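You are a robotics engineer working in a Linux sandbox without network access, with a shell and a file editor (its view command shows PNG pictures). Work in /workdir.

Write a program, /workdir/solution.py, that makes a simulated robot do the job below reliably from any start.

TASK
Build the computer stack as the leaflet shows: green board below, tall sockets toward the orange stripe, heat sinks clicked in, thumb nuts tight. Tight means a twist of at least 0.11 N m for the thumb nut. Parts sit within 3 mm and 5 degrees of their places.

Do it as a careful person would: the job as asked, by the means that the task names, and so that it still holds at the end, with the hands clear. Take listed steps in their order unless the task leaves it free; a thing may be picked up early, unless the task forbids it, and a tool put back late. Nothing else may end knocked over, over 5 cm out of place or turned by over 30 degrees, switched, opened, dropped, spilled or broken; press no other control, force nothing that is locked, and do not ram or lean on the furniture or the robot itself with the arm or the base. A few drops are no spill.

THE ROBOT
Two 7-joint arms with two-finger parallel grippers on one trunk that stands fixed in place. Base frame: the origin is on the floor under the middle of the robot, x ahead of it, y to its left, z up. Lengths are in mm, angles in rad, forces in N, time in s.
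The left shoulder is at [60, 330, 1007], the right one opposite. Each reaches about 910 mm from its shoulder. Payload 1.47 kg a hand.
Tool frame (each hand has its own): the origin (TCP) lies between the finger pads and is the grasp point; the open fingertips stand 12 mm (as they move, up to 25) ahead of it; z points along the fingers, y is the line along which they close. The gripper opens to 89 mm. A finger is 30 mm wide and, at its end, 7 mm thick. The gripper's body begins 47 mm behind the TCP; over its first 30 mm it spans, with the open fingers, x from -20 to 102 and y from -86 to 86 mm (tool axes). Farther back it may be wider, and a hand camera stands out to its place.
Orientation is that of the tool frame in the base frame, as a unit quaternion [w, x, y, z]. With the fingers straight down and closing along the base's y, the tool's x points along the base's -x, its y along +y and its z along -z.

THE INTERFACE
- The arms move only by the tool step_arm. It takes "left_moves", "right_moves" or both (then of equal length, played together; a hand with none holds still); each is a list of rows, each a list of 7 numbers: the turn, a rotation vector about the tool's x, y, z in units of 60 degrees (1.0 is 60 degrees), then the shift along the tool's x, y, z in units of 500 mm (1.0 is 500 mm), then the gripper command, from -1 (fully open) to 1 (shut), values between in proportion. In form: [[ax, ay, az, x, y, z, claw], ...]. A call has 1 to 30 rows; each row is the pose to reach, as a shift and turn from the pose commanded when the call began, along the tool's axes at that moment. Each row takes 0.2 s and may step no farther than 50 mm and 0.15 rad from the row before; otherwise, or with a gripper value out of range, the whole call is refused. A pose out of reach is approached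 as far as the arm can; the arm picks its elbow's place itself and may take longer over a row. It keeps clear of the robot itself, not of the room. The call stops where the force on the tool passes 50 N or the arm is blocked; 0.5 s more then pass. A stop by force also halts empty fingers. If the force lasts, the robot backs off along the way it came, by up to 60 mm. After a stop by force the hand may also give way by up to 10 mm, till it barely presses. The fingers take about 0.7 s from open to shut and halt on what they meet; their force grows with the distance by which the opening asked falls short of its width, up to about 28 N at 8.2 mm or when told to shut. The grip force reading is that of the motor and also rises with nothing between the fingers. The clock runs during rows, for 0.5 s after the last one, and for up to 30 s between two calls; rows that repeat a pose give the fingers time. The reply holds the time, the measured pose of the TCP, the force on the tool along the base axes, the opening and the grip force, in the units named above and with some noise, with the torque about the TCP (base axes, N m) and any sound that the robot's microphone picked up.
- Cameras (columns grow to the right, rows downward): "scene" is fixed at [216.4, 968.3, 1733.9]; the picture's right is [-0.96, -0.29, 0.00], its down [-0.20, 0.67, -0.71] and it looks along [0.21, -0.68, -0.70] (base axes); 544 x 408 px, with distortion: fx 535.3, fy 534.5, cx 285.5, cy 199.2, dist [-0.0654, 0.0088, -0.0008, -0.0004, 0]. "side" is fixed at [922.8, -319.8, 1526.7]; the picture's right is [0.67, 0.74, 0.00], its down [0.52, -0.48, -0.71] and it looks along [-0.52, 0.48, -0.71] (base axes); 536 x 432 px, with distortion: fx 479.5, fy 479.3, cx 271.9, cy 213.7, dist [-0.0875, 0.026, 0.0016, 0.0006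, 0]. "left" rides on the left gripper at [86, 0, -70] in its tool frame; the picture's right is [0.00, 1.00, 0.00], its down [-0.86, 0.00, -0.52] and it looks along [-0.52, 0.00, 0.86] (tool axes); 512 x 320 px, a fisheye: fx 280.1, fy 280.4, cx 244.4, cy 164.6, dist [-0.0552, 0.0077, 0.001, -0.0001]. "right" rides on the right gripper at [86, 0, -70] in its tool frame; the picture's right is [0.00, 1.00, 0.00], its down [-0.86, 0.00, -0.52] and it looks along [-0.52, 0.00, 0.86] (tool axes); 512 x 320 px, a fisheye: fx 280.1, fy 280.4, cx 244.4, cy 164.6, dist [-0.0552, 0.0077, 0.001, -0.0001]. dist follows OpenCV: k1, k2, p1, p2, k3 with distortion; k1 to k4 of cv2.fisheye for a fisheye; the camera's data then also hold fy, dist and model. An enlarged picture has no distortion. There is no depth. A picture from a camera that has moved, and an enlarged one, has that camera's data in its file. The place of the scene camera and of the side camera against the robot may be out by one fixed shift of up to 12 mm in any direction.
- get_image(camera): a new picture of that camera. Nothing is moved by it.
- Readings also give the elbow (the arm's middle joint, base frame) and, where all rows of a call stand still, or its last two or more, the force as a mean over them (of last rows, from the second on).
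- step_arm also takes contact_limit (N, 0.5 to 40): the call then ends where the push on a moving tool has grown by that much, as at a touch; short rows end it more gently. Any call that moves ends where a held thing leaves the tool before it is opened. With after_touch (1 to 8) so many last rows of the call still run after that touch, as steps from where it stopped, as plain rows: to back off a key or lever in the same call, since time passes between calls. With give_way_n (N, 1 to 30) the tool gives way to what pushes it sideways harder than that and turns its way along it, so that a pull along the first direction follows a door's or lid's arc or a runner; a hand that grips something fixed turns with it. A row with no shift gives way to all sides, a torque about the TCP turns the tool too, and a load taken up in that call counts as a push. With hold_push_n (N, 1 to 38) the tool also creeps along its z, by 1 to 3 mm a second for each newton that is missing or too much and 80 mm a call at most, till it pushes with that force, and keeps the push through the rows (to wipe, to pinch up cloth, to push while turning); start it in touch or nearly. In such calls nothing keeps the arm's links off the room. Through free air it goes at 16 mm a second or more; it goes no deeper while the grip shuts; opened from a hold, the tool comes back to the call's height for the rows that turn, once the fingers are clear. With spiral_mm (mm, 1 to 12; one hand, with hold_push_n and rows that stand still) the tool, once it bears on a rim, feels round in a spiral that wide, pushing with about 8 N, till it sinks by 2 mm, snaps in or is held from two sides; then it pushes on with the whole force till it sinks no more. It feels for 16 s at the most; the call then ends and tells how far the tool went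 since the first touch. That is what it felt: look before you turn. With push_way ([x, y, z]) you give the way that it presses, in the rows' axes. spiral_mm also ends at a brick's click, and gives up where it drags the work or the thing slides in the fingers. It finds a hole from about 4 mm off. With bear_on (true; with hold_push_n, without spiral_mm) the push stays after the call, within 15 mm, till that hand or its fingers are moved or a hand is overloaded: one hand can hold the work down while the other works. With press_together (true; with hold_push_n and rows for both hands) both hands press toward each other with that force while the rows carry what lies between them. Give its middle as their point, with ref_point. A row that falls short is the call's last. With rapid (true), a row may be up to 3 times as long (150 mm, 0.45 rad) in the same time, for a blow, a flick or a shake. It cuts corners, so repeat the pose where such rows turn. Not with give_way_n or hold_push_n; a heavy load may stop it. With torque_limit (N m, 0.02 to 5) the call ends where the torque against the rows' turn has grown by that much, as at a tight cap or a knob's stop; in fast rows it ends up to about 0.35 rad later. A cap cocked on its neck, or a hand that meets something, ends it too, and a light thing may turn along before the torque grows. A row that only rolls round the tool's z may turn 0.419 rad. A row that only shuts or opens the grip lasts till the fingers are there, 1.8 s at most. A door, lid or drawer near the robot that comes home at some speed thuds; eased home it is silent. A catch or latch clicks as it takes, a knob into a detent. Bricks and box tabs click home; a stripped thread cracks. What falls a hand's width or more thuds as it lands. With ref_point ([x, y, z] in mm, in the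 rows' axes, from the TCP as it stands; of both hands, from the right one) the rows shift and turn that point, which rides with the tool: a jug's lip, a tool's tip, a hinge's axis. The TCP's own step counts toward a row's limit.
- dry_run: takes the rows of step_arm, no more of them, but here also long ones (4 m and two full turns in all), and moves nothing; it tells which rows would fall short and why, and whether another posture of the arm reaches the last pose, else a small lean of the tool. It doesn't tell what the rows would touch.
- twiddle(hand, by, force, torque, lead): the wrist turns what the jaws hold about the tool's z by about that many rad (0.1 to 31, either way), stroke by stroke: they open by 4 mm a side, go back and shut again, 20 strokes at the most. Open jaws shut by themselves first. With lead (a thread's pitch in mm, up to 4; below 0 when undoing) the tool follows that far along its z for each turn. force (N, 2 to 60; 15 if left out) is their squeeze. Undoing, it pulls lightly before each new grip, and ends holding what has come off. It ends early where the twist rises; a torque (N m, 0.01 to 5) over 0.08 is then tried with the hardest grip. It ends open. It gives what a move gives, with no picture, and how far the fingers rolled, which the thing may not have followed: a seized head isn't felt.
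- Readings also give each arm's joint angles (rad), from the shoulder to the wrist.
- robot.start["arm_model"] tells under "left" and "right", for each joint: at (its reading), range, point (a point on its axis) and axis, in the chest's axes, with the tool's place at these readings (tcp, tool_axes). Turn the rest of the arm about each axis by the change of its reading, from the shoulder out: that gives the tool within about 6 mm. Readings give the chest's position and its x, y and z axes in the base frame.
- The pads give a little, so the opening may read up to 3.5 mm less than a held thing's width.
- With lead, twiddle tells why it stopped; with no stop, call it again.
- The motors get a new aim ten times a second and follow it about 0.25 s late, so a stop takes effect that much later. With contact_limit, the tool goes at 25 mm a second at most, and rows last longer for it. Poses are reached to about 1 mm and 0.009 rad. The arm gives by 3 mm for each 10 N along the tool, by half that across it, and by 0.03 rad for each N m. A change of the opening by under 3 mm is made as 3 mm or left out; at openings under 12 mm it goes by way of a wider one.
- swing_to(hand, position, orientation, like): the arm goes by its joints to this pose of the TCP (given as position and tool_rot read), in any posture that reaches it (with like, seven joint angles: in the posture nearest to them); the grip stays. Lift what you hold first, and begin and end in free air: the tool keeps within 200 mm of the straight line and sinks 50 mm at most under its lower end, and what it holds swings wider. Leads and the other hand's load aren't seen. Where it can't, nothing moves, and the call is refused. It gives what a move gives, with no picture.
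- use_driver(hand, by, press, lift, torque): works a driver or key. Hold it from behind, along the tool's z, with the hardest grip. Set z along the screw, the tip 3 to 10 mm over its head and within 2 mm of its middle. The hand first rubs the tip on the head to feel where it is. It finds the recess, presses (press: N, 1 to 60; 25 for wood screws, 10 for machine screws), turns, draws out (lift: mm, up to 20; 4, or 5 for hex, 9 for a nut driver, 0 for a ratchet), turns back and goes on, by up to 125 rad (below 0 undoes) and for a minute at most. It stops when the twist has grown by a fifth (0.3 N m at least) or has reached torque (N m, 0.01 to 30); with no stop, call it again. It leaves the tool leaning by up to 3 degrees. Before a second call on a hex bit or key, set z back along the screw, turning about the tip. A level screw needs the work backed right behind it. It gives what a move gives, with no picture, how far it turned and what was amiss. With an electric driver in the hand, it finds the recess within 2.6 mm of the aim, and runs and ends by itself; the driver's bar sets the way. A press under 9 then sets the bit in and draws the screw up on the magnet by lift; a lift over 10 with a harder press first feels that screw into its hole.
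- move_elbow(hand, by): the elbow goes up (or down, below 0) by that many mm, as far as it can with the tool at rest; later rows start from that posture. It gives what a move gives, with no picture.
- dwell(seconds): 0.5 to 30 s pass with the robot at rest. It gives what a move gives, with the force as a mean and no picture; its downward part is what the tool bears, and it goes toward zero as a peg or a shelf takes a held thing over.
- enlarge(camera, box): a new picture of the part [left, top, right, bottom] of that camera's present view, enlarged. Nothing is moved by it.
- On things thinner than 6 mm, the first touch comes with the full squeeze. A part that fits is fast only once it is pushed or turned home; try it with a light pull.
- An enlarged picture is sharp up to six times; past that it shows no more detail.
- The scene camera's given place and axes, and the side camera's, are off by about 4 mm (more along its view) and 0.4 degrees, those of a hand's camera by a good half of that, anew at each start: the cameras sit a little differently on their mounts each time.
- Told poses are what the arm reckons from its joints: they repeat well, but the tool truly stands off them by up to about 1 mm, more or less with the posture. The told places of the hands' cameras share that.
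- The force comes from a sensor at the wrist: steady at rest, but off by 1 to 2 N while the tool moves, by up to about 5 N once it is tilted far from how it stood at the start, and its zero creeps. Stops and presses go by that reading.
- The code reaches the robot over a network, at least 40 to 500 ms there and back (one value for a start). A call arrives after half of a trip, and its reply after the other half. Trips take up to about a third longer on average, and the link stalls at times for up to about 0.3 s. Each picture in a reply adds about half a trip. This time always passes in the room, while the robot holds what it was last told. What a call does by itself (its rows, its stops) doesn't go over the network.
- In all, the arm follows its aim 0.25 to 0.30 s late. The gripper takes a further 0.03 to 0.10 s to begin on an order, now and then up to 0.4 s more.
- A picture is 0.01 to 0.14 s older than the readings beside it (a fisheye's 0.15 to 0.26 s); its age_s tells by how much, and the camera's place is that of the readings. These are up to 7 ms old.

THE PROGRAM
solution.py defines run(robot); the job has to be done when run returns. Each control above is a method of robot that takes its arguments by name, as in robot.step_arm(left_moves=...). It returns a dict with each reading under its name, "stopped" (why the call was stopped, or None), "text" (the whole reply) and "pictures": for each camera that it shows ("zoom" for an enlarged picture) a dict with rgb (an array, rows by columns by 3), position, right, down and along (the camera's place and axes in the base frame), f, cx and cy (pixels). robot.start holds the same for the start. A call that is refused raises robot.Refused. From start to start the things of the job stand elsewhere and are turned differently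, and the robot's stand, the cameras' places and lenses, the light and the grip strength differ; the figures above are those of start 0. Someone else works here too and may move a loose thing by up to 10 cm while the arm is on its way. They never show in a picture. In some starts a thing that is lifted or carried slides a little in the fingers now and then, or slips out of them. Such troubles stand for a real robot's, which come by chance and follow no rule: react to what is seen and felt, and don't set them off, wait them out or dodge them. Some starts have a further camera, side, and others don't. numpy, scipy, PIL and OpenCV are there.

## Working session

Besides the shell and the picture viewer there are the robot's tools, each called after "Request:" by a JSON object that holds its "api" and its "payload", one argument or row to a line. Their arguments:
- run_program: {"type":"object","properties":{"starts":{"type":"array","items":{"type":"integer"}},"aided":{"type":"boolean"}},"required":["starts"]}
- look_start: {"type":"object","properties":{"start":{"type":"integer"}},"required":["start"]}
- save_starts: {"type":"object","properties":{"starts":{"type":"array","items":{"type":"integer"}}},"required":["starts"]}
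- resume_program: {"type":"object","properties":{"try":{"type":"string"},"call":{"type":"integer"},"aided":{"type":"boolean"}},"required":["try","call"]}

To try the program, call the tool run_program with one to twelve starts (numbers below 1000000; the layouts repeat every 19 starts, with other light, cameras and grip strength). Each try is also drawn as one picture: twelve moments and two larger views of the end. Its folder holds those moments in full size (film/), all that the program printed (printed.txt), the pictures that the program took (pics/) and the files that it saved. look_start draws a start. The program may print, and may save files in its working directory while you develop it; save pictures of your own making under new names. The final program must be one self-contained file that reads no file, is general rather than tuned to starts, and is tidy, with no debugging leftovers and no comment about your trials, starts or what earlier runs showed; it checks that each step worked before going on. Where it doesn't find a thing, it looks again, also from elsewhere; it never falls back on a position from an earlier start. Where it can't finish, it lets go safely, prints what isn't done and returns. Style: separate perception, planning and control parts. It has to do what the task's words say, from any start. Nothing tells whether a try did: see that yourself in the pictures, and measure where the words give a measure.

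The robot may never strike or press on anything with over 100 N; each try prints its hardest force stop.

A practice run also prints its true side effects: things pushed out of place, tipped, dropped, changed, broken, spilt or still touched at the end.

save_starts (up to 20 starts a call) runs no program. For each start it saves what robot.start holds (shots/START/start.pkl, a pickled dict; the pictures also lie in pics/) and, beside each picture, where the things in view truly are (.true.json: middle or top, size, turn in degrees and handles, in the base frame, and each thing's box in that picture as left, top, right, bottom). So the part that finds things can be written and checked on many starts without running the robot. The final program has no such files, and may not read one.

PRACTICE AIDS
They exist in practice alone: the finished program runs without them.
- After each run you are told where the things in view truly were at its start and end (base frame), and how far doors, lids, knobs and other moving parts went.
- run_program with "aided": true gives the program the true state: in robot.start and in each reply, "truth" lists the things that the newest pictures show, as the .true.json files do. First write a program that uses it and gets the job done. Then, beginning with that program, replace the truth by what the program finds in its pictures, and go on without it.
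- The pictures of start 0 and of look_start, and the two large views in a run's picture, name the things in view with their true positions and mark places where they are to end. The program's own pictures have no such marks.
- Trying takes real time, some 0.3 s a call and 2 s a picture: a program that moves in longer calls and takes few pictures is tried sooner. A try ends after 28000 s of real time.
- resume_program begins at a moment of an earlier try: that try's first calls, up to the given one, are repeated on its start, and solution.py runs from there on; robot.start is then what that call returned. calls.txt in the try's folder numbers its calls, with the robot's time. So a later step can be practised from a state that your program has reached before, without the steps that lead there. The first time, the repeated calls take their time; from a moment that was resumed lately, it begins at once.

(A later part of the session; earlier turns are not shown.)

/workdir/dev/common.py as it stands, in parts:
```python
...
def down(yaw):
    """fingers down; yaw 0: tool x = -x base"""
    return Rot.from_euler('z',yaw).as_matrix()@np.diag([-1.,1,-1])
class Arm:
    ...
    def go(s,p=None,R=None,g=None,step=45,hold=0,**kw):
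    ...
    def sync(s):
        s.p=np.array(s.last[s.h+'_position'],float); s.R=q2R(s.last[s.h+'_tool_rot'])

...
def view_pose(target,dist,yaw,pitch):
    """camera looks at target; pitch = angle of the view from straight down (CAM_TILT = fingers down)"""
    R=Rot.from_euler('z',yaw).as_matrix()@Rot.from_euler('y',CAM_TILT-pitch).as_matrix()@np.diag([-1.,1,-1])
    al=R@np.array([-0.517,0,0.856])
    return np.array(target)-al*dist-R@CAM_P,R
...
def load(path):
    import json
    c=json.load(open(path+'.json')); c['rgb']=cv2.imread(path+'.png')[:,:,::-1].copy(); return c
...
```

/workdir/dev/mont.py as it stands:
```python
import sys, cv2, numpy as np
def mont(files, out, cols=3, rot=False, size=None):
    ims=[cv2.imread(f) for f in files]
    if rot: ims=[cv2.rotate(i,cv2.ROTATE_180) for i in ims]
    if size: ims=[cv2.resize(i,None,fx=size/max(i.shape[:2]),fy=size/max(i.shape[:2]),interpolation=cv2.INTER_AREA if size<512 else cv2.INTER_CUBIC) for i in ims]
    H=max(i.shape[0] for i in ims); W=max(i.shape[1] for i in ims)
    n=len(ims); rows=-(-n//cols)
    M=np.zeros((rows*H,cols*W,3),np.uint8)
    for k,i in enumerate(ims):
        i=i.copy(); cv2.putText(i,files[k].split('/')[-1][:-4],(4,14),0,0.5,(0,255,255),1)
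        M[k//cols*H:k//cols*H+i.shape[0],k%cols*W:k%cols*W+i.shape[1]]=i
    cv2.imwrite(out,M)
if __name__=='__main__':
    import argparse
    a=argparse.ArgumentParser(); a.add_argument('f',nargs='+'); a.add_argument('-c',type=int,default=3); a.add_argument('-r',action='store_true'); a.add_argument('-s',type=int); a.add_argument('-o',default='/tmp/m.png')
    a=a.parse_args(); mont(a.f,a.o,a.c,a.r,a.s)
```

View /tmp/m.png

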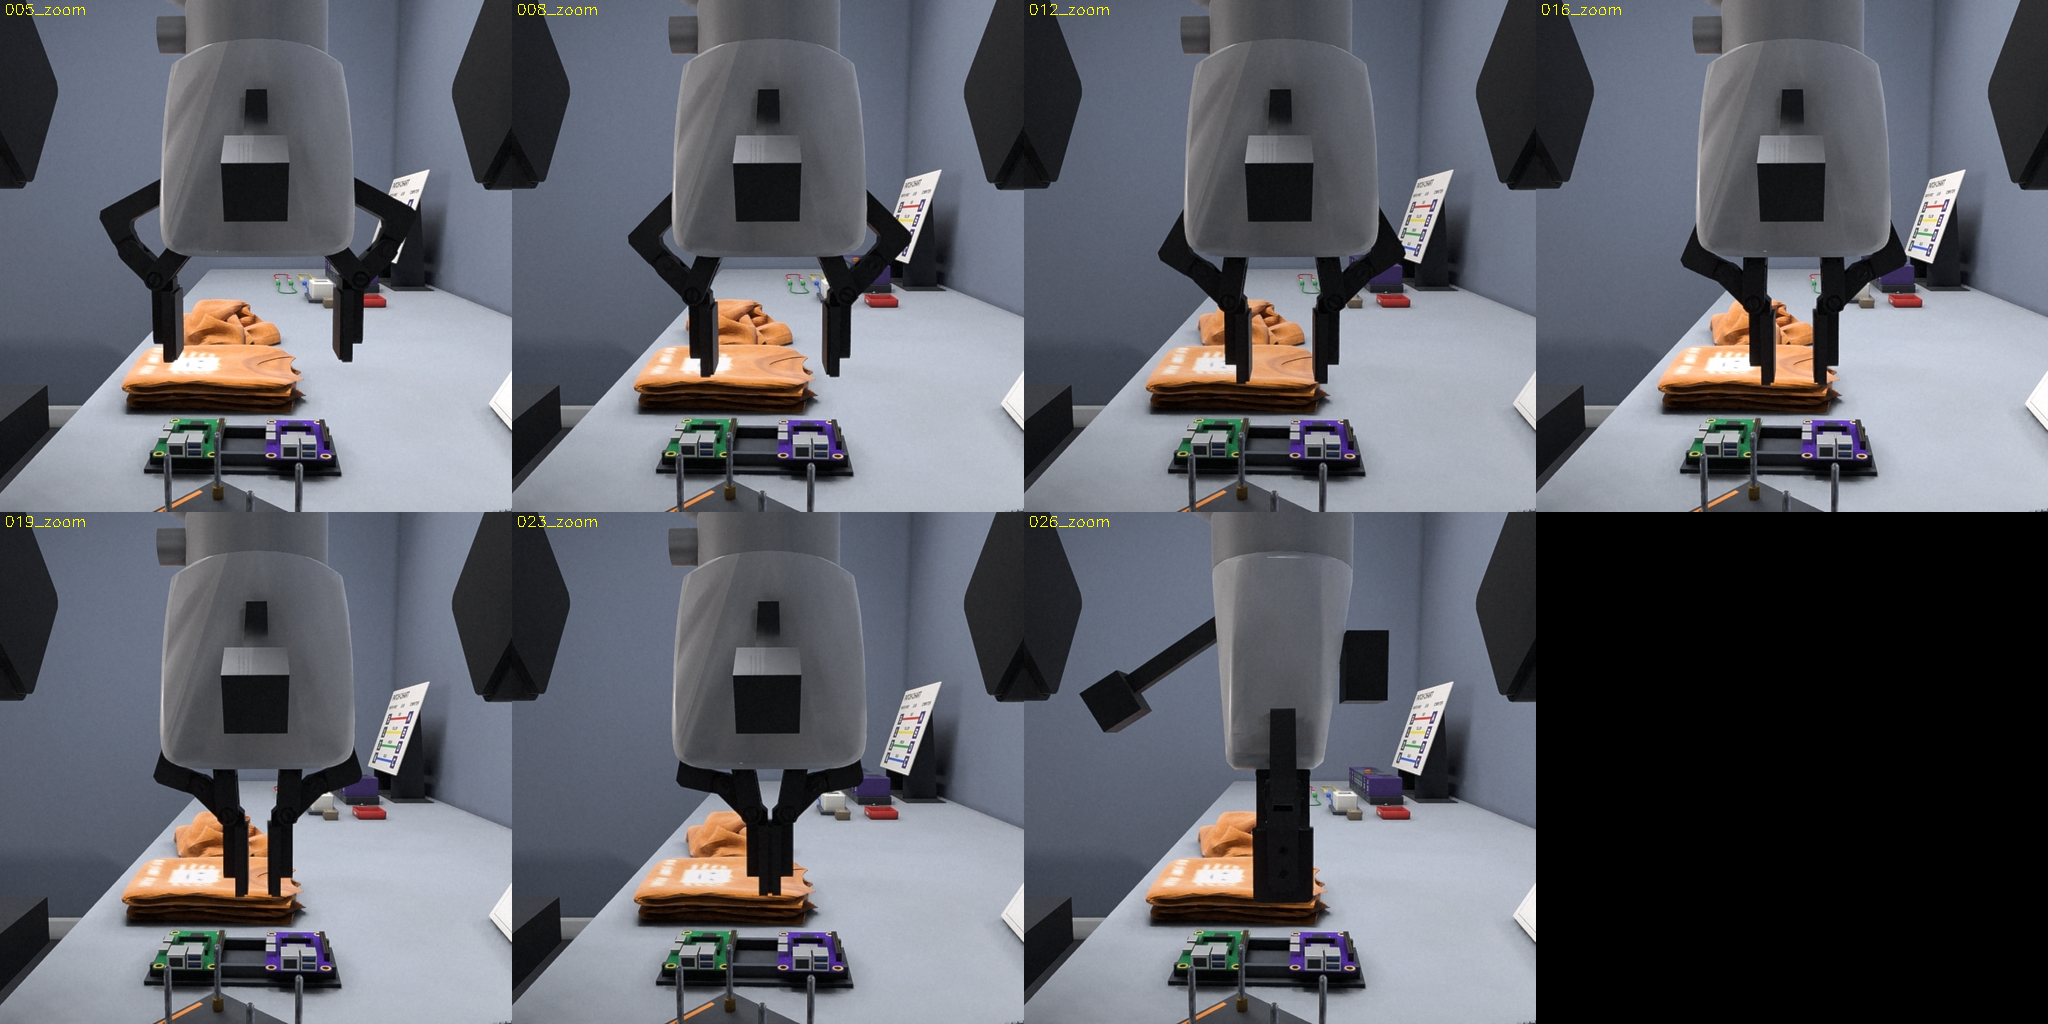

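View /tmp/m2.png

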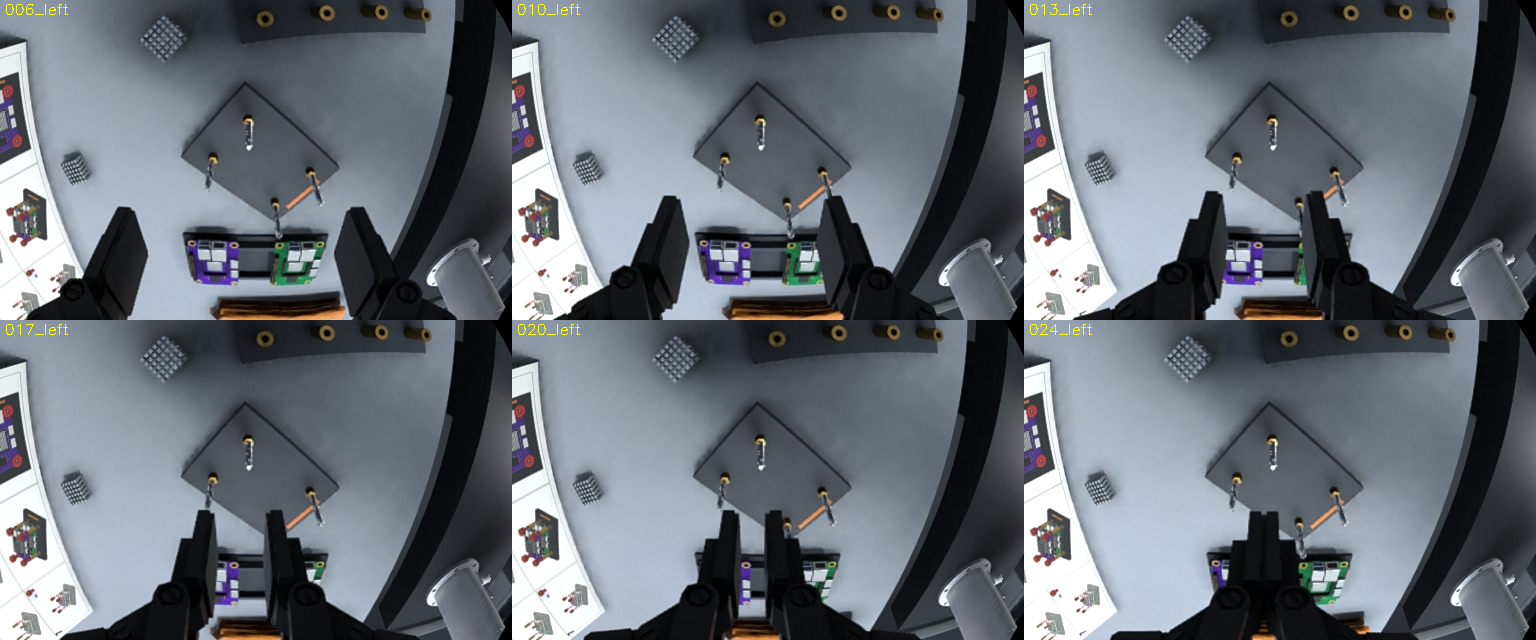

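```bash
cd /workdir
mkdir -p src; cat > src/a_geometry.py <<'EOF'
"""Builds the computer stack: board, heat sink, sleeves, board, heat sink, thumb nuts.

Lengths are in mm, angles in rad, forces in N. Poses are 4 x 4 matrices.
"""
import itertools
from dataclasses import dataclass, field

import cv2
import numpy as np
from scipy.spatial.transform import Rotation


# ======================================================================================
# Geometry
# ======================================================================================

def make_pose(shift=(0, 0, 0), turn=(0, 0, 0)):
    """The pose with this origin and this rotation vector."""
    pose = np.eye(4)
    pose[:3, :3] = cv2.Rodrigues(np.array(turn, float))[0]
    pose[:3, 3] = shift
    return pose


def flat_pose(x, y, z, yaw=0.0):
    return make_pose((x, y, z), (0, 0, yaw))


def shifted(pose, shift):
    """The pose moved along the base axes."""
    return make_pose(shift) @ pose


def raised(pose, height):
    return shifted(pose, (0, 0, height))


def inverse(pose):
    result = np.eye(4)
    result[:3, :3] = pose[:3, :3].T
    result[:3, 3] = -pose[:3, :3].T @ pose[:3, 3]
    return result


def apply(pose, points):
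    return np.asarray(points, float) @ pose[:3, :3].T + pose[:3, 3]


def turn_of(pose):
    return Rotation.from_matrix(pose[:3, :3]).as_rotvec()


def yaw_of(pose):
    return np.arctan2(pose[1, 0], pose[0, 0])


def tilt_of(pose):
    return np.arccos(np.clip(pose[2, 2], -1, 1))


def wrap(angle):
    return (angle + np.pi) % (2 * np.pi) - np.pi


def unit(vectors):
    return vectors / (np.linalg.norm(vectors, axis=-1, keepdims=True) + 1e-12)


def gap(a, b):
    """Distance and angle between two poses."""
    step = inverse(a) @ b
    return np.linalg.norm(step[:3, 3]), np.linalg.norm(turn_of(step))


def flat_distance(a, b):
    return np.linalg.norm(a[:2, 3] - b[:2, 3])


class Shape:
    """A rigid thing as boxes and upright cylinders, with points along the edges that show."""

    UP = np.array([0.0, 0.0, 1.0])

    def __init__(self, spacing):
        self.spacing = spacing
        self.boxes = np.zeros((0, 2, 3))
        self.cylinders = []
        self.edges = np.zeros((0, 4, 3))    # point, tangent, normals of the two faces

    def _add(self, *columns):
        rows = np.stack(np.broadcast_arrays(*(np.asarray(c, float) for c in columns)), axis=1)
        self.edges = np.concatenate([self.edges, rows])

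    def line(self, start, end, face_a=UP, face_b=UP, inset=0.0):
        start, end = np.array(start, float), np.array(end, float)
        length = np.linalg.norm(end - start) - 2 * inset
        count = max(1, round(length / self.spacing))
        way = unit(end - start)
        steps = inset + length * (np.arange(count) + 0.5) / count
        self._add(start + steps[:, None] * way, way, face_a, face_b)

    def outline(self, xs, ys, z, walls=False, inset=0.0, face=UP):
        """A level rectangle: a painted one, or the rim of a box."""
        corners = [(xs[0], ys[0], z), (xs[1], ys[0], z), (xs[1], ys[1], z), (xs[0], ys[1], z)]
        sides = [(0, -1, 0), (1, 0, 0), (0, 1, 0), (-1, 0, 0)]
        for start, end, side in zip(corners, corners[1:] + corners[:1], sides):
            self.line(start, end, face, side if walls else face, inset)

    def circle(self, x, y, z, radius, wall=False, face=UP):
        count = max(16, round(2 * np.pi * radius / self.spacing))
        angles = 2 * np.pi * np.arange(count) / count
        out = np.stack([np.cos(angles), np.sin(angles), 0 * angles], axis=1)
        self._add((x, y, z) + radius * out, np.cross(self.UP, out), face, out if wall else face)

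    def solid(self, xs, ys, zs):
        """A box that hides what is behind it and brings no edges of its own."""
        self.boxes = np.concatenate([self.boxes, np.array([xs, ys, zs], float).T[None]])

    def box(self, xs, ys, zs, inset=0.0, foot=False, posts=False):
        self.solid(xs, ys, zs)
        self.outline(xs, ys, zs[1], True, inset)
        if foot:
            self.outline(xs, ys, zs[0], True, inset, -self.UP)
        if posts:
            for (x, nx), (y, ny) in itertools.product(zip(xs, (-1, 1)), zip(ys, (-1, 1))):
                self.line((x, y, zs[0]), (x, y, zs[1]), (nx, 0, 0), (0, ny, 0))

    def cylinder(self, x, y, radius, zs, top=True, foot=False):
        self.cylinders.append((x, y, radius, *zs))
        if top:
            self.circle(x, y, zs[1], radius, True)
        if foot:
            self.circle(x, y, zs[0], radius, True, -self.UP)

    def facing(self, eye):
        """Points and tangents of the edges and outlines that face an eye."""
        sight = unit(eye - self.edges[:, 0])
        front = np.einsum("nfi,ni->nf", self.edges[:, 2:], sight).max(axis=1) > 0.05
        points, tangents = [self.edges[front, 0]], [self.edges[front, 1]]
        for x, y, radius, low, high in self.cylinders:
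            toward = eye[:2] - (x, y)
            distance = np.linalg.norm(toward)
            if distance < max(2 * radius, 0.2 * abs(eye[2] - high)):
                continue
            heights = np.arange(low + self.spacing / 2, high, self.spacing)
            for side in (-1, 1):
                angle = np.arctan2(toward[1], toward[0]) + side * np.arccos(radius / distance)
                foot = (x + radius * np.cos(angle), y + radius * np.sin(angle), 0)
                points.append(foot + heights[:, None] * self.UP)
                tangents.append(np.tile(self.UP, (len(heights), 1)))
        return np.concatenate(points), np.concatenate(tangents)

    def hides(self, eye, points, grow):
        """Which points the solids, grown by this much, hide from an eye."""
        sight = eye - points
        sight[np.abs(sight) < 1e-9] = 1e-9
        near = (self.boxes[:, 0] - grow - points[:, None]) / sight[:, None]
        far = (self.boxes[:, 1] + grow - points[:, None]) / sight[:, None]
        enter = np.maximum(np.minimum(near, far).max(axis=2), 0)
        leave = np.minimum(np.maximum(near, far).min(axis=2), 1)
        hidden = (enter < leave).any(axis=1)
        for x, y, radius, low, high in self.cylinders:
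            ends = (np.array([[low - grow], [high + grow]]) - points[:, 2]) / sight[:, 2]
            enter, leave = np.maximum(ends.min(axis=0), 0), np.minimum(ends.max(axis=0), 1)
            offset = points[:, :2] - (x, y)
            closest = -(offset * sight[:, :2]).sum(axis=1) / (sight[:, :2] ** 2).sum(axis=1)
            passing = offset + np.clip(closest, enter, leave)[:, None] * sight[:, :2]
            hidden |= (enter < leave) & (np.linalg.norm(passing, axis=1) < radius + grow)
        return hidden

    def distance(self, points):
        """Distance of each point from the nearest solid; negative inside."""
        middle, half = self.boxes.mean(axis=1), (self.boxes[:, 1] - self.boxes[:, 0]) / 2
        excesses = [np.abs(points[:, None] - middle) - half] if len(middle) else []
        for x, y, radius, low, high in self.cylinders:
            radial = np.linalg.norm(points[:, :2] - (x, y), axis=1) - radius
            axial = np.abs(points[:, 2] - (low + high) / 2) - (high - low) / 2
            excesses.append(np.stack([radial, axial], axis=1)[:, None])
        distances = [np.linalg.norm(np.maximum(e, 0), axis=2) + np.minimum(e.max(axis=2), 0)
                     for e in excesses]
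        return np.concatenate(distances, axis=1).min(axis=1)

    def bounds(self):
        corners = [self.boxes.reshape(-1, 3)]
        corners += [[(x - r, y - r, low), (x + r, y + r, high)]
                    for x, y, r, low, high in self.cylinders]
        corners = np.concatenate(corners)
        return corners.min(axis=0), corners.max(axis=0)

    def corners(self, margin=0.0):
        low, high = self.bounds()
        return np.array(list(itertools.product(*zip(low - margin, high + margin))))


EOF
cat > dev/e4.py <<'EOF'
def run(robot):
    import time
    L=Arm(robot,'left'); Rr=Arm(robot,'right')
    Rr.go([350,-400,1050])
    state={'yaw':0.0}
    def goto(p,R,yaw):
        while abs(yaw-state['yaw'])>2.0:
            state['yaw']+=np.sign(yaw-state['yaw'])*1.5
            L.go([L.p[0],L.p[1],max(L.p[2],890)],down(state['yaw']))
        state['yaw']=yaw
        return L.go(p,R,hold=2)
    def shot(name,t,d,yaw,pitch,half):
        p,R=view_pose(t,d,yaw,pitch)
        o=goto(p,R,yaw)
        u,v=244.4,164.6; h=min(150,half/d*280)
        t0=time.time()
        z=robot.enlarge(camera='left',box=[int(u-h),int(v-h),int(u+h),int(v+h)])
        print(name,p.round(1),o['left_position'],o['left_joint angles'][6],round(time.time()-t0,1))
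        out.append((name,z['pictures']['zoom'],{k:v for k,v in o.items() if k.startswith('left')}))
    out=[]
    T=CAM_TILT
    for yaw,d,pitch in ((0.3,220,T),(1.8,220,T),(3.3,220,T),(4.8,220,T),(4.8,300,0.1),(3.3,260,0.85),(1.8,190,0.2)):
        shot('base',[432,106,760],d,yaw,pitch,90)
    for yaw,d,pitch in ((0.3,180,T),(1.8,180,T),(3.3,180,T),(4.8,180,T),(4.8,200,0.1),(3.3,230,0.85),(1.5,230,0.85)):
        shot('board',[387,251,760],d,yaw,pitch,55)
    for yaw,d,pitch in ((0.3,190,T),(1.8,190,T),(3.3,190,T),(4.8,190,0.1)):
        shot('sink',[512,-11,750],d,yaw,pitch,26)
    for yaw,d,pitch in ((4.8,200,T),(3.3,200,T),(1.8,220,0.85),(0.3,220,0.85)):
        shot('pegs',[416,-50,760],d,yaw,pitch,60)
    for yaw,d,pitch in ((0.3,260,T),(1.8,260,T),(3.3,260,T)):
        shot('holder',[373,-57,750],d,yaw,pitch,105)
    for yaw,d,pitch in ((3.3,260,T),(1.8,260,T),(0.3,260,T)):
        shot('rest',[437,250,750],d,yaw,pitch,105)
    pickle.dump(out,open('views.pkl','wb'))
    # fingertip length by touching the table
    goto([560,130,850],down(0.5),0.5)
    for g in (-1,-0.7,-0.3,0,0.4,0.7,1):
        L.go([560,130,772],g=g,hold=3)
        o=L.go([560,130,745],step=2,contact_limit=3)
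        o2=robot.dwell(seconds=0.5)
        print(g,o['stopped'],o['left_width'],o['left_position'],o['left_ft_force'],o2['left_position'],o2['left_ft_force'])
        L.go([560,130,780])
    # fine corrections
    for tgt in ([500,100,860],[500,100,840],[520,60,840]):
        o=L.go(tgt,down(1.0),hold=1)
        for k in range(4):
            L.sync(); print(tgt,L.p,np.round(Rot.from_matrix(L.R.T@down(1.0)).as_rotvec(),4))
            L.go(tgt,down(1.0),hold=1)
EOF
cat dev/common.py dev/e4.py > solution.py
```

```text
(no output)
```

Request:
{"api": "run_program", "payload": {
  "starts": [0],
  "aided": true
}}

```text
start 0: the program ran to its end; ended at 166 s after 101 calls; force stops 0; side effects: none; picture: runs/006_start0/film.png
truly, at the start (base frame, mm): stack base middle [432.0, 106.0, 772.0], turned 138.0 degrees; green circuit board middle [387.0, 251.0, 765.0], turned -92.0 degrees; purple circuit board middle [487.0, 248.0, 765.0], turned -92.0 degrees; brass sleeve middle [304.0, -46.0, 763.0], turned -80.0 degrees; brass sleeve middle [347.0, -38.0, 763.0], turned -80.0 degrees; brass sleeve middle [390.0, -31.0, 763.0], turned -80.0 degrees; brass sleeve middle [434.0, -23.0, 763.0], turned -80.0 degrees; heat sink middle [512.0, -11.0, 748.0], turned 131.0 degrees; heat sink middle [638.0, 115.0, 748.0], turned -76.0 degrees; thumb nut middle [311.0, -91.0, 760.0], turned 100.0 degrees; thumb nut middle [355.0, -84.0, 760.0], turned 100.0 degrees; thumb nut middle [398.0, -76.0, 760.0], turned 100.0 degrees; thumb nut middle [442.0, -69.0, 760.0], turned 100.0 degrees; board rest middle [437.0, 250.0, 748.0], turned -92.0 degrees; peg holder middle [373.0, -57.0, 748.0], turned -80.0 degrees; stack leaflet middle [796.0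, 158.0, 873.0], turned -97.0 degrees
truly, at the end (base frame, mm): stack base middle [432.0, 106.0, 772.0], turned 138.0 degrees; green circuit board middle [387.0, 251.0, 765.0], turned -92.0 degrees; purple circuit board middle [487.0, 248.0, 765.0], turned -92.0 degrees; brass sleeve middle [304.0, -46.0, 763.0], turned -80.0 degrees; brass sleeve middle [347.0, -38.0, 763.0], turned -80.0 degrees; brass sleeve middle [390.0, -31.0, 763.0], turned -80.0 degrees; brass sleeve middle [434.0, -23.0, 763.0], turned -80.0 degrees; heat sink middle [512.0, -11.0, 748.0], turned 131.0 degrees; heat sink middle [638.0, 115.0, 748.0], turned -76.0 degrees; thumb nut middle [311.0, -91.0, 760.0], turned 100.0 degrees; thumb nut middle [355.0, -84.0, 760.0], turned 100.0 degrees; thumb nut middle [398.0, -76.0, 760.0], turned 100.0 degrees; thumb nut middle [442.0, -69.0, 760.0], turned 100.0 degrees; peg holder middle [373.0, -57.0, 748.0], turned -80.0 degrees; board rest middle [437.0, 250.0, 748.0], turned -92.0 degrees; stack leaflet middle [796.0, 158.0, 873.0], turned -97.0 degrees
s far along as the tool got 58.1 [560.0, 130.1, 761.0] [-0.7, 0.0, 0.7] [560.0, 130.1, 761.1] [-0.6, -0.1, 0.4]
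STOP stopped in row 7 (left hand): the force on the tool changed by as much as was asked; the commanded pose now lies on the row's line, as far along as the tool got
0 stopped in row 7 (left hand): the force on the tool changed by as much as was asked; the commanded pose now lies on the row's line, as far along as the tool got 44.0 [559.8, 129.9, 763.2] [-0.5, 0.4, 0.9] [559.8, 129.9, 763.2] [-0.3, 0.3, 0.6]
STOP stopped in row 6 (left hand): the force on the tool changed by as much as was asked; the commanded pose now lies on the row's line, as far along as the tool got
0.4 stopped in row 6 (left hand): the force on the tool changed by as much as was asked; the commanded pose now lies on the row's line, as far along as the tool got 26.7 [559.5, 130.5, 764.5] [-0.3, 0.1, 1.0] [559.6, 130.4, 764.5] [-0.3, -0.1, 0.6]
STOP stopped in row 6 (left hand): the force on the tool changed by as much as was asked; the commanded pose now lies on the row's line, as far along as the tool got
0.7 stopped in row 6 (left hand): the force on the tool changed by as much as was asked; the commanded pose now lies on the row's line, as far along as the tool got 12.7 [560.3, 130.3, 764.8] [-0.1, 0.1, 0.9] [560.3, 130.3, 764.8] [-0.2, 0.2, 0.5]
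STOP stopped in row 6 (left hand): the force on the tool changed by as much as was asked; the commanded pose now lies on the row's line, as far along as the tool got
1 stopped in row 6 (left hand): the force on the tool changed by as much as was asked; the commanded pose now lies on the row's line, as far along as the tool got 0.0 [560.1, 129.5, 763.7] [-0.4, -0.2, 1.0] [560.2, 129.4, 763.7] [-0.3, -0.2, 0.6]
[500, 100, 860] [498.8  99.9 859.6] [-0.0045 -0.0002 -0.0029]
[500, 100, 860] [500.7  99.3 860.9] [0.0024 0.0081 0.006 ]
[500, 100, 860] [500.2 100.3 859.3] [ 0.0011 -0.0062 -0.0029]
[500, 100, 860] [499.9 100.5 860.4] [-0.0045 -0.0002  0.006 ]
[500, 100, 840] [499.9  99.8 839.7] [ 0.0026  0.0037 -0.0056]
[500, 100, 840] [500.   99.9 839.8] [-0.0035 -0.0019  0.0016]
[500, 100, 840] [500.   99.8 839.8] [-0.0035 -0.0019  0.0016]
[500, 100, 840] [499.8 100.  840.8] [0.0026 0.0037 0.0016]
[520, 60, 840] [520.2  59.4 839.4] [ 0.0109 -0.0032 -0.0083]
[520, 60, 840] [519.3  61.  839.9] [-0.0035 -0.0019  0.0016]
[520, 60, 840] [519.9  59.6 840. ] [-0.0035 -0.0019  0.0016]
[520, 60, 840] [521.   60.1 839.8] [ 0.0035  0.0019 -0.0011]
```

```bash
cd /workdir; cat runs/006_start0/printed.txt | cut -c1-250; ls runs/006_start0
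```

```text
base [405.5  97.8 878.3] [405.5, 97.6, 878.3] -2.232 0.6
base [438.3  79.  878.3] [438.4, 78.6, 878.1] -0.78 0.6
base [459.4 110.4 878.3] [459.4, 110.1, 878.2] 0.63 0.5
base [429.6 133.6 878.3] [429.6, 133.2, 878.5] 2.159 0.6
base [433.5  88.4 958.4] [433.1, 87.9, 958.4] 2.447 0.5
base [523.1 120.5 890.8] [523.2, 120.7, 890.5] 0.405 0.6
base [427.5 125.2 851.4] [427.2, 125.1, 851.2] -1.384 0.5
board [380.3 248.9 844.1] [380.3, 248.7, 844.3] -2.529 0.6
board [388.6 244.1 844.1] [389.1, 243.6, 844.2] -1.082 0.5
board [394.  252.1 844.1] [393.7, 251.6, 843.4] 0.347 0.6
board [386.4 258.  844.1] [386.9, 257.4, 843.8] 1.775 0.5
board [389.4 223.4 858.9] [389.7, 223.3, 858.8] 2.405 0.6
board [455.8 262.  871. ] [455.5, 262.2, 870.8] 0.265 0.5
board [382.1 181.5 871. ] [382.4, 181.5, 871.0] -0.93 0.6
sink [500.3 -14.6 842.6] [499.8, -15.1, 842.9] -1.916 0.5
sink [514.8 -22.9 842.6] [514.6, -23.5, 842.5] -0.534 0.6
sink [524.1  -9.1 842.6] [523.6, -9.3, 843.4] 0.829 0.5
sink [514.5 -39.6 838.9] [513.6, -40.4, 839.2] 2.445 0.6
pegs [414.5 -32.7 861.2] [413.7, -33.1, 861.4] 2.423 0.4
pegs [433.2 -47.3 861.2] [432.8, -47.5, 861.2] 0.962 0.6
pegs [ 430.1 -110.5  864.4] [429.4, -110.7, 865.0] -0.297 0.5
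pegs [356.6 -68.4 864.4] [356.6, -68.5, 865.0] -1.414 0.6
holder [326.7 -71.3 902.6] [326.6, -71.2, 902.8] -1.798 0.4
holder [ 384.  -104.2  902.6] [383.3, -104.6, 903.3] -0.326 0.6
holder [420.8 -49.4 902.6] [420.2, -48.9, 902.8] 0.993 0.5
rest [484.8 257.6 902.6] [484.7, 257.8, 902.3] 0.325 0.6
rest [448.  202.8 902.6] [448.6, 202.7, 902.3] -1.018 0.5
rest [390.7 235.7 902.6] [391.0, 235.5, 902.7] -2.452 0.6
STOP stopped in row 13 (left hand): the force on the tool changed by as much as was asked; the commanded pose now lies on the row's line, as far along as the tool got
-1 stopped in row 13 (left hand): the force on the tool changed by as much as was asked; the commanded pose now lies on the row's line, as far along as the tool got 88.8 [559.8, 129.4, 751.6] [-0.2, -0.3, 0.5] [559.8, 129.4, 751.6] [-0.4, -0.3, 0.4]
STOP stopped in row 10 (left hand): the force on the tool changed by as much as was asked; the commanded pose now lies on the row's line, as far along as the tool got
-0.7 stopped in row 10 (left hand): the force on the tool changed by as much as was asked; the commanded pose now lies on the row's line, as far along as the tool got 75.9 [560.4, 129.8, 756.5] [-0.4, 0.2, 0.8] [560.3, 129.8, 756.5] [-0.6, 0.5, 0.8]
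STOP stopped in row 8 (left hand): the force on the tool changed by as much as was asked; the commanded pose now lies on the row's line, as far along as the tool got
-0.3 stopped in row 8 (left hand): the force on the tool changed by as much as was asked; the commanded pose now lies on the row's line, as far along as the tool got 58.1 [560.0, 130.1, 761.0] [-0.7, 0.0, 0.7] [560.0, 130.1, 761.1] [-0.6, -0.1, 0.4]
STOP stopped in row 7 (left hand): the force on the tool changed by as much as was asked; the commanded pose now lies on the row's line, as far along as the tool got
0 stopped in row 7 (left hand): the force on the tool changed by as much as was asked; the commanded pose now lies on the row's line, as far along as the tool got 44.0 [559.8, 129.9, 763.2] [-0.5, 0.4, 0.9] [559.8, 129.9, 763.2] [-0.3, 0.3, 0.6]
STOP stopped in row 6 (left hand): the force on the tool changed by as much as was asked; the commanded pose now lies on the row's line, as far along as the tool got
0.4 stopped in row 6 (left hand): the force on the tool changed by as much as was asked; the commanded pose now lies on the row's line, as far along as the tool got 26.7 [559.5, 130.5, 764.5] [-0.3, 0.1, 1.0] [559.6, 130.4, 764.5] [-0.3, -0.1, 0.6]
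STOP stopped in row 6 (left hand): the force on the tool changed by as much as was asked; the commanded pose now lies on the row's line, as far along as the tool got
0.7 stopped in row 6 (left hand): the force on the tool changed by as much as was asked; the commanded pose now lies on the row's line, as far along as the tool got 12.7 [560.3, 130.3, 764.8] [-0.1, 0.1, 0.9] [560.3, 130.3, 764.8] [-0.2, 0.2, 0.5]
STOP stopped in row 6 (left hand): the force on the tool changed by as much as was asked; the commanded pose now lies on the row's line, as far along as the tool got
1 stopped in row 6 (left hand): the force on the tool changed by as much as was asked; the commanded pose now lies on the row's line, as far along as the tool got 0.0 [560.1, 129.5, 763.7] [-0.4, -0.2, 1.0] [560.2, 129.4, 763.7] [-0.3, -0.2, 0.6]
[500, 100, 860] [498.8  99.9 859.6] [-0.0045 -0.0002 -0.0029]
[500, 100, 860] [500.7  99.3 860.9] [0.0024 0.0081 0.006 ]
[500, 100, 860] [500.2 100.3 859.3] [ 0.0011 -0.0062 -0.0029]
[500, 100, 860] [499.9 100.5 860.4] [-0.0045 -0.0002  0.006 ]
[500, 100, 840] [499.9  99.8 839.7] [ 0.0026  0.0037 -0.0056]
[500, 100, 840] [500.   99.9 839.8] [-0.0035 -0.0019  0.0016]
[500, 100, 840] [500.   99.8 839.8] [-0.0035 -0.0019  0.0016]
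[500, 100, 840] [499.8 100.  840.8] [0.0026 0.0037 0.0016]
[520, 60, 840] [520.2  59.4 839.4] [ 0.0109 -0.0032 -0.0083]
[520, 60, 840] [519.3  61.  839.9] [-0.0035 -0.0019  0.0016]
[520, 60, 840] [519.9  59.6 840. ] [-0.0035 -0.0019  0.0016]
[520, 60, 840] [521.   60.1 839.8] [ 0.0035  0.0019 -0.0011]
calls.txt
film
film.png
pics
printed.txt
solution.py
views.pkl
```

```bash
cd /workdir
cat > src/b_parts.py <<'EOF'
# ======================================================================================
# The parts of the kit. Each has its origin under its middle; +x is the sockets' end of a
# board and the stripe's end of the base.
# ======================================================================================

STUDS = [(38.0, 23.5), (-38.0, 23.5), (-38.0, -23.5), (38.0, -23.5)]
PLATE_TOP, STANDOFF_TOP, STUD_TOP = 10.0, 18.0, 64.6
BOARD_TOP, DIE_TOP, FRAME_TOP, SOCKET_TOP = 1.6, 3.2, 6.6, 16.0
SINK_WIDTH, SINK_HEIGHT = 28.0, 16.0
SLEEVE_WIDTH, SLEEVE_HEIGHT = 11.0, 30.0
NUT_WIDTH, NUT_HEIGHT, NUT_NECK = 19.0, 24.0, 12.0
REST_TOP, HOLDER_TOP = 17.0, 8.0
PEG_ROWS = {"sleeve": 23.0, "nut": -23.0}
PEG_COLUMNS = (-66.0, -22.0, 22.0, 66.0)


def base_shape():
    shape = Shape(2.0)
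    shape.box((-62, 62), (-46, 46), (0, PLATE_TOP), inset=3)
    shape.outline((53.0, 57.0), (-22, 22), PLATE_TOP)
    for x, y in STUDS:
        shape.cylinders.append((x, y, 2.5, STANDOFF_TOP, STUD_TOP - 1))
        shape.solid((x - 3.6, x + 3.6), (y - 4, y + 4), (PLATE_TOP, STANDOFF_TOP))
    return shape


def board_shape():
    shape = Shape(1.5)
    shape.box((-42.5, 42.5), (-28, 28), (0, BOARD_TOP), inset=3)
    for x, y in STUDS:
        shape.circle(x, y, BOARD_TOP, 2.9)
        shape.circle(x, y, BOARD_TOP, 4.5)
    shape.outline((-16.2, 16.2), (-16.2, 16.2), FRAME_TOP, walls=True, inset=1)
    for wall in ((-16.2, -14.2), (14.2, 16.2)):
        shape.solid(wall, (-16.2, 16.2), (BOARD_TOP, FRAME_TOP))
        shape.solid((-16.2, 16.2), wall, (BOARD_TOP, FRAME_TOP))
    shape.box((-8.5, 8.5), (-8.5, 8.5), (BOARD_TOP, DIE_TOP))
    shape.box((-34.5, -22), (-6.7, 6.7), (BOARD_TOP, 2.8))
    shape.box((-25.4, 25.4), (22.6, 27.7), (BOARD_TOP, 10.1))
    for xs in ((-16.8, -2.8), (2.8, 16.8)):
        shape.box(xs, (-28.3, -19.6), (BOARD_TOP, 7.3))
    shape.box((24.5, 43.8), (-15.2, 0.4), (BOARD_TOP, 14.8), posts=True)
    shape.box((27.5, 43.8), (2.0, 15.2), (BOARD_TOP, SOCKET_TOP), posts=True)
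    return shape


def sink_shape():
    shape = Shape(2.8)
    half, fin = SINK_WIDTH / 2, 2.8
    shape.solid((-half, half), (-half, half), (0, 4))
    shape.outline((-half, half), (-half, half), 0, walls=True, face=-Shape.UP)
    starts = np.linspace(-half, half - fin, 6)
    for x, y in itertools.product(starts, starts):
        shape.box((x, x + fin), (y, y + fin), (4, SINK_HEIGHT))
    return shape


def sleeve_shape():
    shape = Shape(1.0)
    shape.cylinder(0, 0, SLEEVE_WIDTH / 2, (0, SLEEVE_HEIGHT), foot=True)
    shape.circle(0, 0, SLEEVE_HEIGHT, 2.7)
    return shape


def nut_shape():
    shape = Shape(1.0)
    shape.cylinder(0, 0, 4.5, (0, NUT_NECK), top=False, foot=True)
    shape.cylinder(0, 0, NUT_WIDTH / 2 - 0.15, (NUT_NECK, NUT_HEIGHT), foot=True)
    shape.circle(0, 0, NUT_HEIGHT, 2.7)
    return shape


def holder_shape():
    shape = Shape(3.0)
    shape.box((-42, 42), (-86, 86), (0, HOLDER_TOP), inset=2)
    return shape


BASE, BOARD, SINK, SLEEVE, NUT, HOLDER = (
    base_shape(), board_shape(), sink_shape(), sleeve_shape(), nut_shape(), holder_shape())


EOF
cat > src/c_picture.py <<'EOF'
# ======================================================================================
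# Perception: pictures, and the poses of known shapes in them
# ======================================================================================

class Picture:
    """A picture with its camera; `mount` corrects the told pose of the camera."""

    def __init__(self, data, mount=np.eye(4)):
        self.rgb = np.ascontiguousarray(data["rgb"])
        self.height, self.width = self.rgb.shape[:2]
        axes = np.stack([data["right"], data["down"], data["along"]], axis=1)
        self.told = make_pose(data["position"], Rotation.from_matrix(axes).as_rotvec())
        self.pose = self.told @ mount
        self.focal = np.array([data["f"], data.get("fy", data["f"])], float)
        self.centre = np.array([data["cx"], data["cy"]], float) - 0.5
        self.model, self.dist = data.get("model"), data.get("dist")
        self.smooth = cv2.GaussianBlur(np.sqrt(self.rgb.astype(np.float32) + 4) * 16, (0, 0), 0.9)

    @property
    def eye(self):
        return self.pose[:3, 3]

    def project(self, points, pose=None):
        """Pixels of points given in the base frame."""
        local = apply(inverse(self.pose if pose is None else pose), points)
        flat = local[..., :2] / np.maximum(local[..., 2:], 1e-3)
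        square = (flat ** 2).sum(axis=-1, keepdims=True)
        if self.model == "fisheye":
            radius = np.sqrt(square) + 1e-9
            angle = np.arctan(radius)
            flat = flat / radius * angle * np.polyval([*self.dist[::-1], 1], angle ** 2)
        elif self.model == "radial":
            k1, k2, p1, p2, k3 = self.dist
            near = np.minimum(square, 1.5)
            skew = 2 * flat.prod(axis=-1, keepdims=True) * (p1, p2)
            skew += (square + 2 * flat ** 2) * (p2, p1)
            flat = flat * np.polyval([k3, k2, k1, 1], near) + skew * (square < 1.5)
        return flat * self.focal + self.centre

    def inside(self, pixels, margin=2):
        limit = (self.width - 1 - margin, self.height - 1 - margin)
        return ((pixels >= margin) & (pixels <= limit)).all(axis=-1)

    def sample(self, image, pixels):
        pixels = np.clip(pixels, -10, 5000).astype(np.float32)
        return cv2.remap(image, pixels[..., 0], pixels[..., 1], cv2.INTER_LINEAR,
                         borderMode=cv2.BORDER_REPLICATE)

    def colours(self, points):
        return self.sample(self.rgb, self.project(points)[None])[0].astype(float)

    def grain(self, point):
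        """The size of a pixel at a point."""
        return np.linalg.norm(point - self.eye) / self.focal[0]

    def drop(self, points, height):
        """Where the lines of sight through points meet a level plane."""
        sight = points - self.eye
        return self.eye + sight * ((height - self.eye[2]) / sight[..., 2:])


class Plan:
    """A picture redrawn as a square of a level plane seen from above; rows run along y."""

    def __init__(self, picture, middle, radius, height, cell):
        steps = np.arange(-int(radius / cell), int(radius / cell) + 1) * cell
        self.xs, self.ys, self.cell = middle[0] + steps, middle[1] + steps, cell
        x, y = np.meshgrid(self.xs, self.ys)
        self.pixels = picture.project(np.stack([x, y, np.full_like(x, height)], axis=-1))
        self.seen = picture.inside(self.pixels)
        self.picture = picture

    def rgb(self):
        return self.picture.sample(self.picture.rgb, self.pixels) * self.seen[..., None]

    def place(self, column, row):
        return self.xs[0] + column * self.cell, self.ys[0] + row * self.cell

    def edge_field(self):
        """Edge directions as doubled angles, with a length that levels off at one."""
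        image = self.picture.sample(self.picture.smooth, self.pixels)
        image = cv2.GaussianBlur(image, (0, 0), 0.7)
        dx, dy = (cv2.Sobel(image, cv2.CV_32F, *order) / 8 for order in ((1, 0), (0, 1)))
        xx, xy, yy = (dx * dx).sum(axis=2), (dx * dy).sum(axis=2), (dy * dy).sum(axis=2)
        weight = self.seen / (xx + yy + 25.0)
        return np.dstack([(xx - yy) * weight, 2 * xy * weight]).astype(np.float32)


@dataclass
class Fit:
    """A pose found in pictures, with the share of the expected edges that are there."""
    pose: np.ndarray
    score: float
    mount: np.ndarray = None


def visible_edges(picture, shape, pose, hiders=()):
    """Points and tangents, in the shape's frame, of the edges that a picture should show."""
    eye = apply(inverse(pose), picture.eye)
    points, tangents = shape.facing(eye)
    keep = ~shape.hides(eye, points + 0.5 * unit(eye - points), -0.1)
    points, tangents = points[keep], tangents[keep]
    for other, where in hiders:
        into = inverse(where)
        keep = ~other.hides(apply(into, picture.eye), apply(into @ pose, points), 0.4)
        points, tangents = points[keep], tangents[keep]
    return points, tangents


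def search(picture, shape, pose, radius, turns=(0.0,), cell=1.0, hiders=(), count=1):
    """Slides and turns a shape on the level about a pose; gives the best matches."""
    low, high = shape.bounds()
    level = apply(pose, (0, 0, np.median(shape.edges[:, 0, 2])))[2]
    middle = picture.drop(apply(pose, (low + high) / 2), level)
    reach = max(np.linalg.norm(picture.drop(apply(pose, shape.corners()), level) - middle, axis=1))
    half = int(min(reach, 150) / cell) + 2
    plan = Plan(picture, middle, (half + int(radius / cell) + 0.5) * cell, level, cell)
    edges = plan.edge_field()
    scores = []
    for turn in turns:
        turned = make_pose(pose[:3, 3], (0, 0, turn)) @ make_pose(turn=turn_of(pose))
        points, tangents = visible_edges(picture, shape, turned, hiders)
        spots = picture.drop(apply(turned, points), level)
        ways = picture.drop(apply(turned, points + 0.1 * tangents), level) - spots
        across = 2 * np.arctan2(ways[:, 1], ways[:, 0]) + np.pi
        cells = np.rint((spots - middle)[:, :2] / cell).astype(int).clip(-half, half) + half
        kernel = np.zeros((2 * half + 1, 2 * half + 1, 2), np.float32)
        np.add.at(kernel, (cells[:, 1], cells[:, 0]), np.stack([np.cos(across), np.sin(across)], 1))
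        scores.append(cv2.matchTemplate(edges, kernel, cv2.TM_CCORR) / max(len(points), 10))
    scores, fits = np.array(scores), []
    for _ in range(count):
        index, row, column = np.unravel_index(scores.argmax(), scores.shape)
        offset = (np.array([column, row]) - scores.shape[1] // 2) * cell
        found = make_pose(pose[:3, 3] + (*offset, 0), (0, 0, turns[index]))
        fits.append(Fit(found @ make_pose(turn=turn_of(pose)), float(scores.max())))
        apart = int(min(high[:2] - low[:2]) * 0.8 / cell)
        scores[:, max(row - apart, 0):row + apart + 1, max(column - apart, 0):column + apart + 1] = -1
    return fits


def nearest_edges(picture, pixels, normals, reach):
    """Looks along each normal for a strong, near edge; gives its offset and its weight."""
    offsets = np.arange(-int(reach) - 2, int(reach) + 3, dtype=float)
    line = pixels[:, None] + offsets[:, None] * normals[:, None]
    sideways = normals[:, None, ::-1] * (-1, 1)
    profile = sum(picture.sample(picture.smooth, line + k * sideways) for k in (-1.5, 0, 1.5)) / 3
    slope = np.linalg.norm(profile[:, 2:] - profile[:, :-2], axis=2) / 2
    before, here, after = slope[:, :-2], slope[:, 1:-1], slope[:, 2:]
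    peak = (here >= before) & (here > after) & (here > 1.5)
    where = offsets[2:-2] + (before - after) / np.minimum(2 * (before - 2 * here + after), -1e-6)
    strength = peak * here / (here + 5.0)
    best = (strength * np.exp(-(where / reach) ** 2)).argmax(axis=1)
    rows = np.arange(len(pixels))
    return where[rows, best] * peak[rows, best], strength[rows, best]


def fit_pose(pictures, shape, guess, slack, hiders=(), reach=2.5, mount_slack=None):
    """Pulls a shape's edges onto those of the pictures.

    `slack` is the expected error of the guess along and about the shape's own axes. With
    `mount_slack` the camera's pose on the hand is fitted too.
    """
    spread = np.array([*slack, *(mount_slack or ())], float)
    nudges = np.where(np.arange(len(spread)) % 6 < 3, 1e-2, 1e-4)
    values = np.zeros(len(spread))

    def poses(v):
        return guess @ make_pose(v[:3], v[3:6]), make_pose(*v[6:].reshape(-1, 3))

    def pixels_of(picture, points, v):
        pose, mount = poses(v)
        return picture.project(apply(pose, points), picture.pose @ mount)

    for span in np.geomspace(reach, 0.5, 7):
        normal, pull, hits = np.diag(spread ** -2), -values / spread ** 2, []
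        for picture in pictures:
            points, tangents = visible_edges(picture, shape, poses(values)[0], hiders)
            pixels = pixels_of(picture, points, values)
            ways = pixels_of(picture, points + 0.1 * tangents, values) - pixels
            grain = picture.grain(guess[:3, 3])
            keep = picture.inside(pixels, 4) & (np.linalg.norm(ways, axis=1) * grain > 0.02)
            if keep.sum() < 8:
                continue
            points, pixels, normals = points[keep], pixels[keep], unit(ways[keep])[:, ::-1] * (-1, 1)
            window = max(span / grain, 2.0)
            errors, strength = nearest_edges(picture, pixels, normals, window)
            slopes = np.stack([
                ((pixels_of(picture, points, values + nudge) - pixels) * normals).sum(axis=1) / size
                for nudge, size in zip(np.diag(nudges), nudges)], axis=1)
            weights = strength / (1 + (2.5 * errors / window) ** 2) / (window * 0.75) ** 2
            normal += slopes.T @ (slopes * weights[:, None])
            pull += slopes.T @ (errors * weights)
            hits.append((strength > 0.3) & (np.abs(errors) < max(0.35 / grain, 1.0)))
        if not hits:
            return Fit(guess, 0.0, np.eye(4))
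        values += np.linalg.solve(normal, pull)
    return Fit(poses(values)[0], float(np.concatenate(hits).mean()), poses(values)[1])


EOF
cat > dev/lib.py <<'EOF'
import glob, pickle, json, os
for _f in sorted(glob.glob('/workdir/src/*.py')):
    exec(compile(open(_f).read(),_f,'exec'))
np.set_printoptions(precision=2,suppress=True,linewidth=160)
def loadpic(path,mount=np.eye(4)):
    c=json.load(open(path+'.json')); c['rgb']=cv2.imread(path+'.png')[:,:,::-1].copy(); return Picture(c,mount)
def draw(pic,items,hiders=(),scale=1.5,text=None):
    im=cv2.resize(pic.rgb,None,fx=scale,fy=scale,interpolation=cv2.INTER_CUBIC)
    for shape,pose in items:
        p,t=visible_edges(pic,shape,pose,hiders)
        for u,v in (pic.project(apply(pose,p))+0.5)*scale-0.5:
            if abs(u)<4000 and abs(v)<4000: cv2.circle(im,(int(u*16),int(v*16)),12,(255,0,255),-1,cv2.LINE_AA,4)
    if text: cv2.putText(im,text,(4,14),0,0.5,(255,255,0),1)
    return im
def sheet(ims,cols,out='/tmp/m.png'):
    H=max(i.shape[0] for i in ims); W=max(i.shape[1] for i in ims); rows=-(-len(ims)//cols)
    M=np.zeros((rows*H,cols*W,3),np.uint8)
    for k,i in enumerate(ims): M[k//cols*H:k//cols*H+i.shape[0],k%cols*W:k%cols*W+i.shape[1]]=i
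    cv2.imwrite(out,M[:,:,::-1])
def pp(pose): return '%s %s'%(pose[:3,3],np.degrees(Rotation.from_matrix(pose[:3,:3]).as_euler('xyz')))
def truth(s):
    th={}
    for f in sorted(glob.glob(f'/workdir/shots/{s%19}/pics/*.true.json')):
        for t in json.load(open(f))['things']: th[(t['name'],tuple(t['centre']))]=t
    return list(th.values())
EOF
cat > dev/t1.py <<'EOF'
from lib import *
import time
V=pickle.load(open('../runs/006_start0/views.pkl','rb'))
def pics(n,m=np.eye(4)): return [Picture(p,m) for k,p,r in V if k==n]
S=[3,3,3,.01,.01,.05]
P=pics('base'); g=flat_pose(432,106,740,np.radians(138))
t=time.time(); f=search(P[0],BASE,flat_pose(440,95,740),20,np.radians(np.arange(0,360,3)))[0]; print(pp(f.pose),f.score,time.time()-t)
for p in P:
    f=fit_pose([p],BASE,g,S,reach=4); print(pp(f.pose),f.score)
P=pics('board'); g=flat_pose(387,251,757,np.radians(-92))
t=time.time(); f=search(P[0],BOARD,flat_pose(380,240,757),20,np.radians(np.arange(0,360,3)))[0]; print(pp(f.pose),f.score,time.time()-t)
for p in P:
    f=fit_pose([p],BOARD,g,S,reach=4); print(pp(f.pose),f.score)
t=time.time();f=fit_pose(P,BOARD,g,S,reach=4,mount_slack=[3,3,3,.006,.006,.006]); print(pp(f.pose),f.score,pp(f.mount),time.time()-t)
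M=f.mount; fb=f
f=fit_pose(pics('base'),BASE,flat_pose(432,106,740,np.radians(138)),S,reach=4,mount_slack=[3,3,3,.006,.006,.006]); print(pp(f.pose),f.score,pp(f.mount))
ims=[draw(p,[(BASE,f.pose)]) for p in pics('base',f.mount)[::3]][:2]+[draw(p,[(BOARD,fb.pose)]) for p in pics('board',M)[1::4]]
sheet(ims,2)
EOF
cd dev; python3 t1.py
```

```text
[432. 105. 740.] [  0.   0. 138.] 0.6144002676010132 0.5887660980224609
[433.31 105.44 737.27] [  0.81   0.75 138.14] 0.5938967136150235
[432.8  105.96 740.33] [  0.62  -0.35 138.61] 0.7047619047619048
[430.4  107.16 736.49] [ -0.62  -0.2  138.46] 0.6365795724465558
[430.87 106.59 738.77] [  0.21  -0.15 138.57] 0.7365967365967366
[430.96 106.7  737.64] [  0.41   0.3  138.64] 0.7941176470588235
[430.33 106.53 738.04] [ -0.68   0.07 138.88] 0.6445497630331753
[433.65 106.06 737.48] [ -0.34  -0.11 138.72] 0.7044854881266491
[386. 250. 757.] [  0.   0. -90.] 0.7112021446228027 0.3398551940917969
[385.6  249.31 757.8 ] [  0.01   0.09 -91.46] 0.9263502454991817
[388.74 250.08 757.28] [ -0.27   0.33 -91.48] 0.8948126801152738
[388.12 253.09 757.68] [ -0.38   0.03 -91.39] 0.8703427719821163
[384.88 252.8  757.91] [ -0.16  -0.09 -91.54] 0.8475609756097561
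[385.09 252.03 758.72] [ -0.02   0.16 -91.49] 0.8726993865030674
[389.58 253.   758.16] [ -0.21  -0.03 -91.41] 0.8333333333333334
[387.84 248.33 757.81] [  0.03   0.25 -91.47] 0.9045383411580594
[386.73 251.22 756.2 ] [ -0.22   0.19 -92.07] 0.8338077512590322 [3.   0.97 2.53] [ 0.08 -0.43  0.48] 0.16221356391906738
[432.1  106.3  740.57] [  0.03   0.05 137.84] 0.5921748325696158 [ 1.72  2.1  -2.63] [ 0.23 -0.13  0.81]
```

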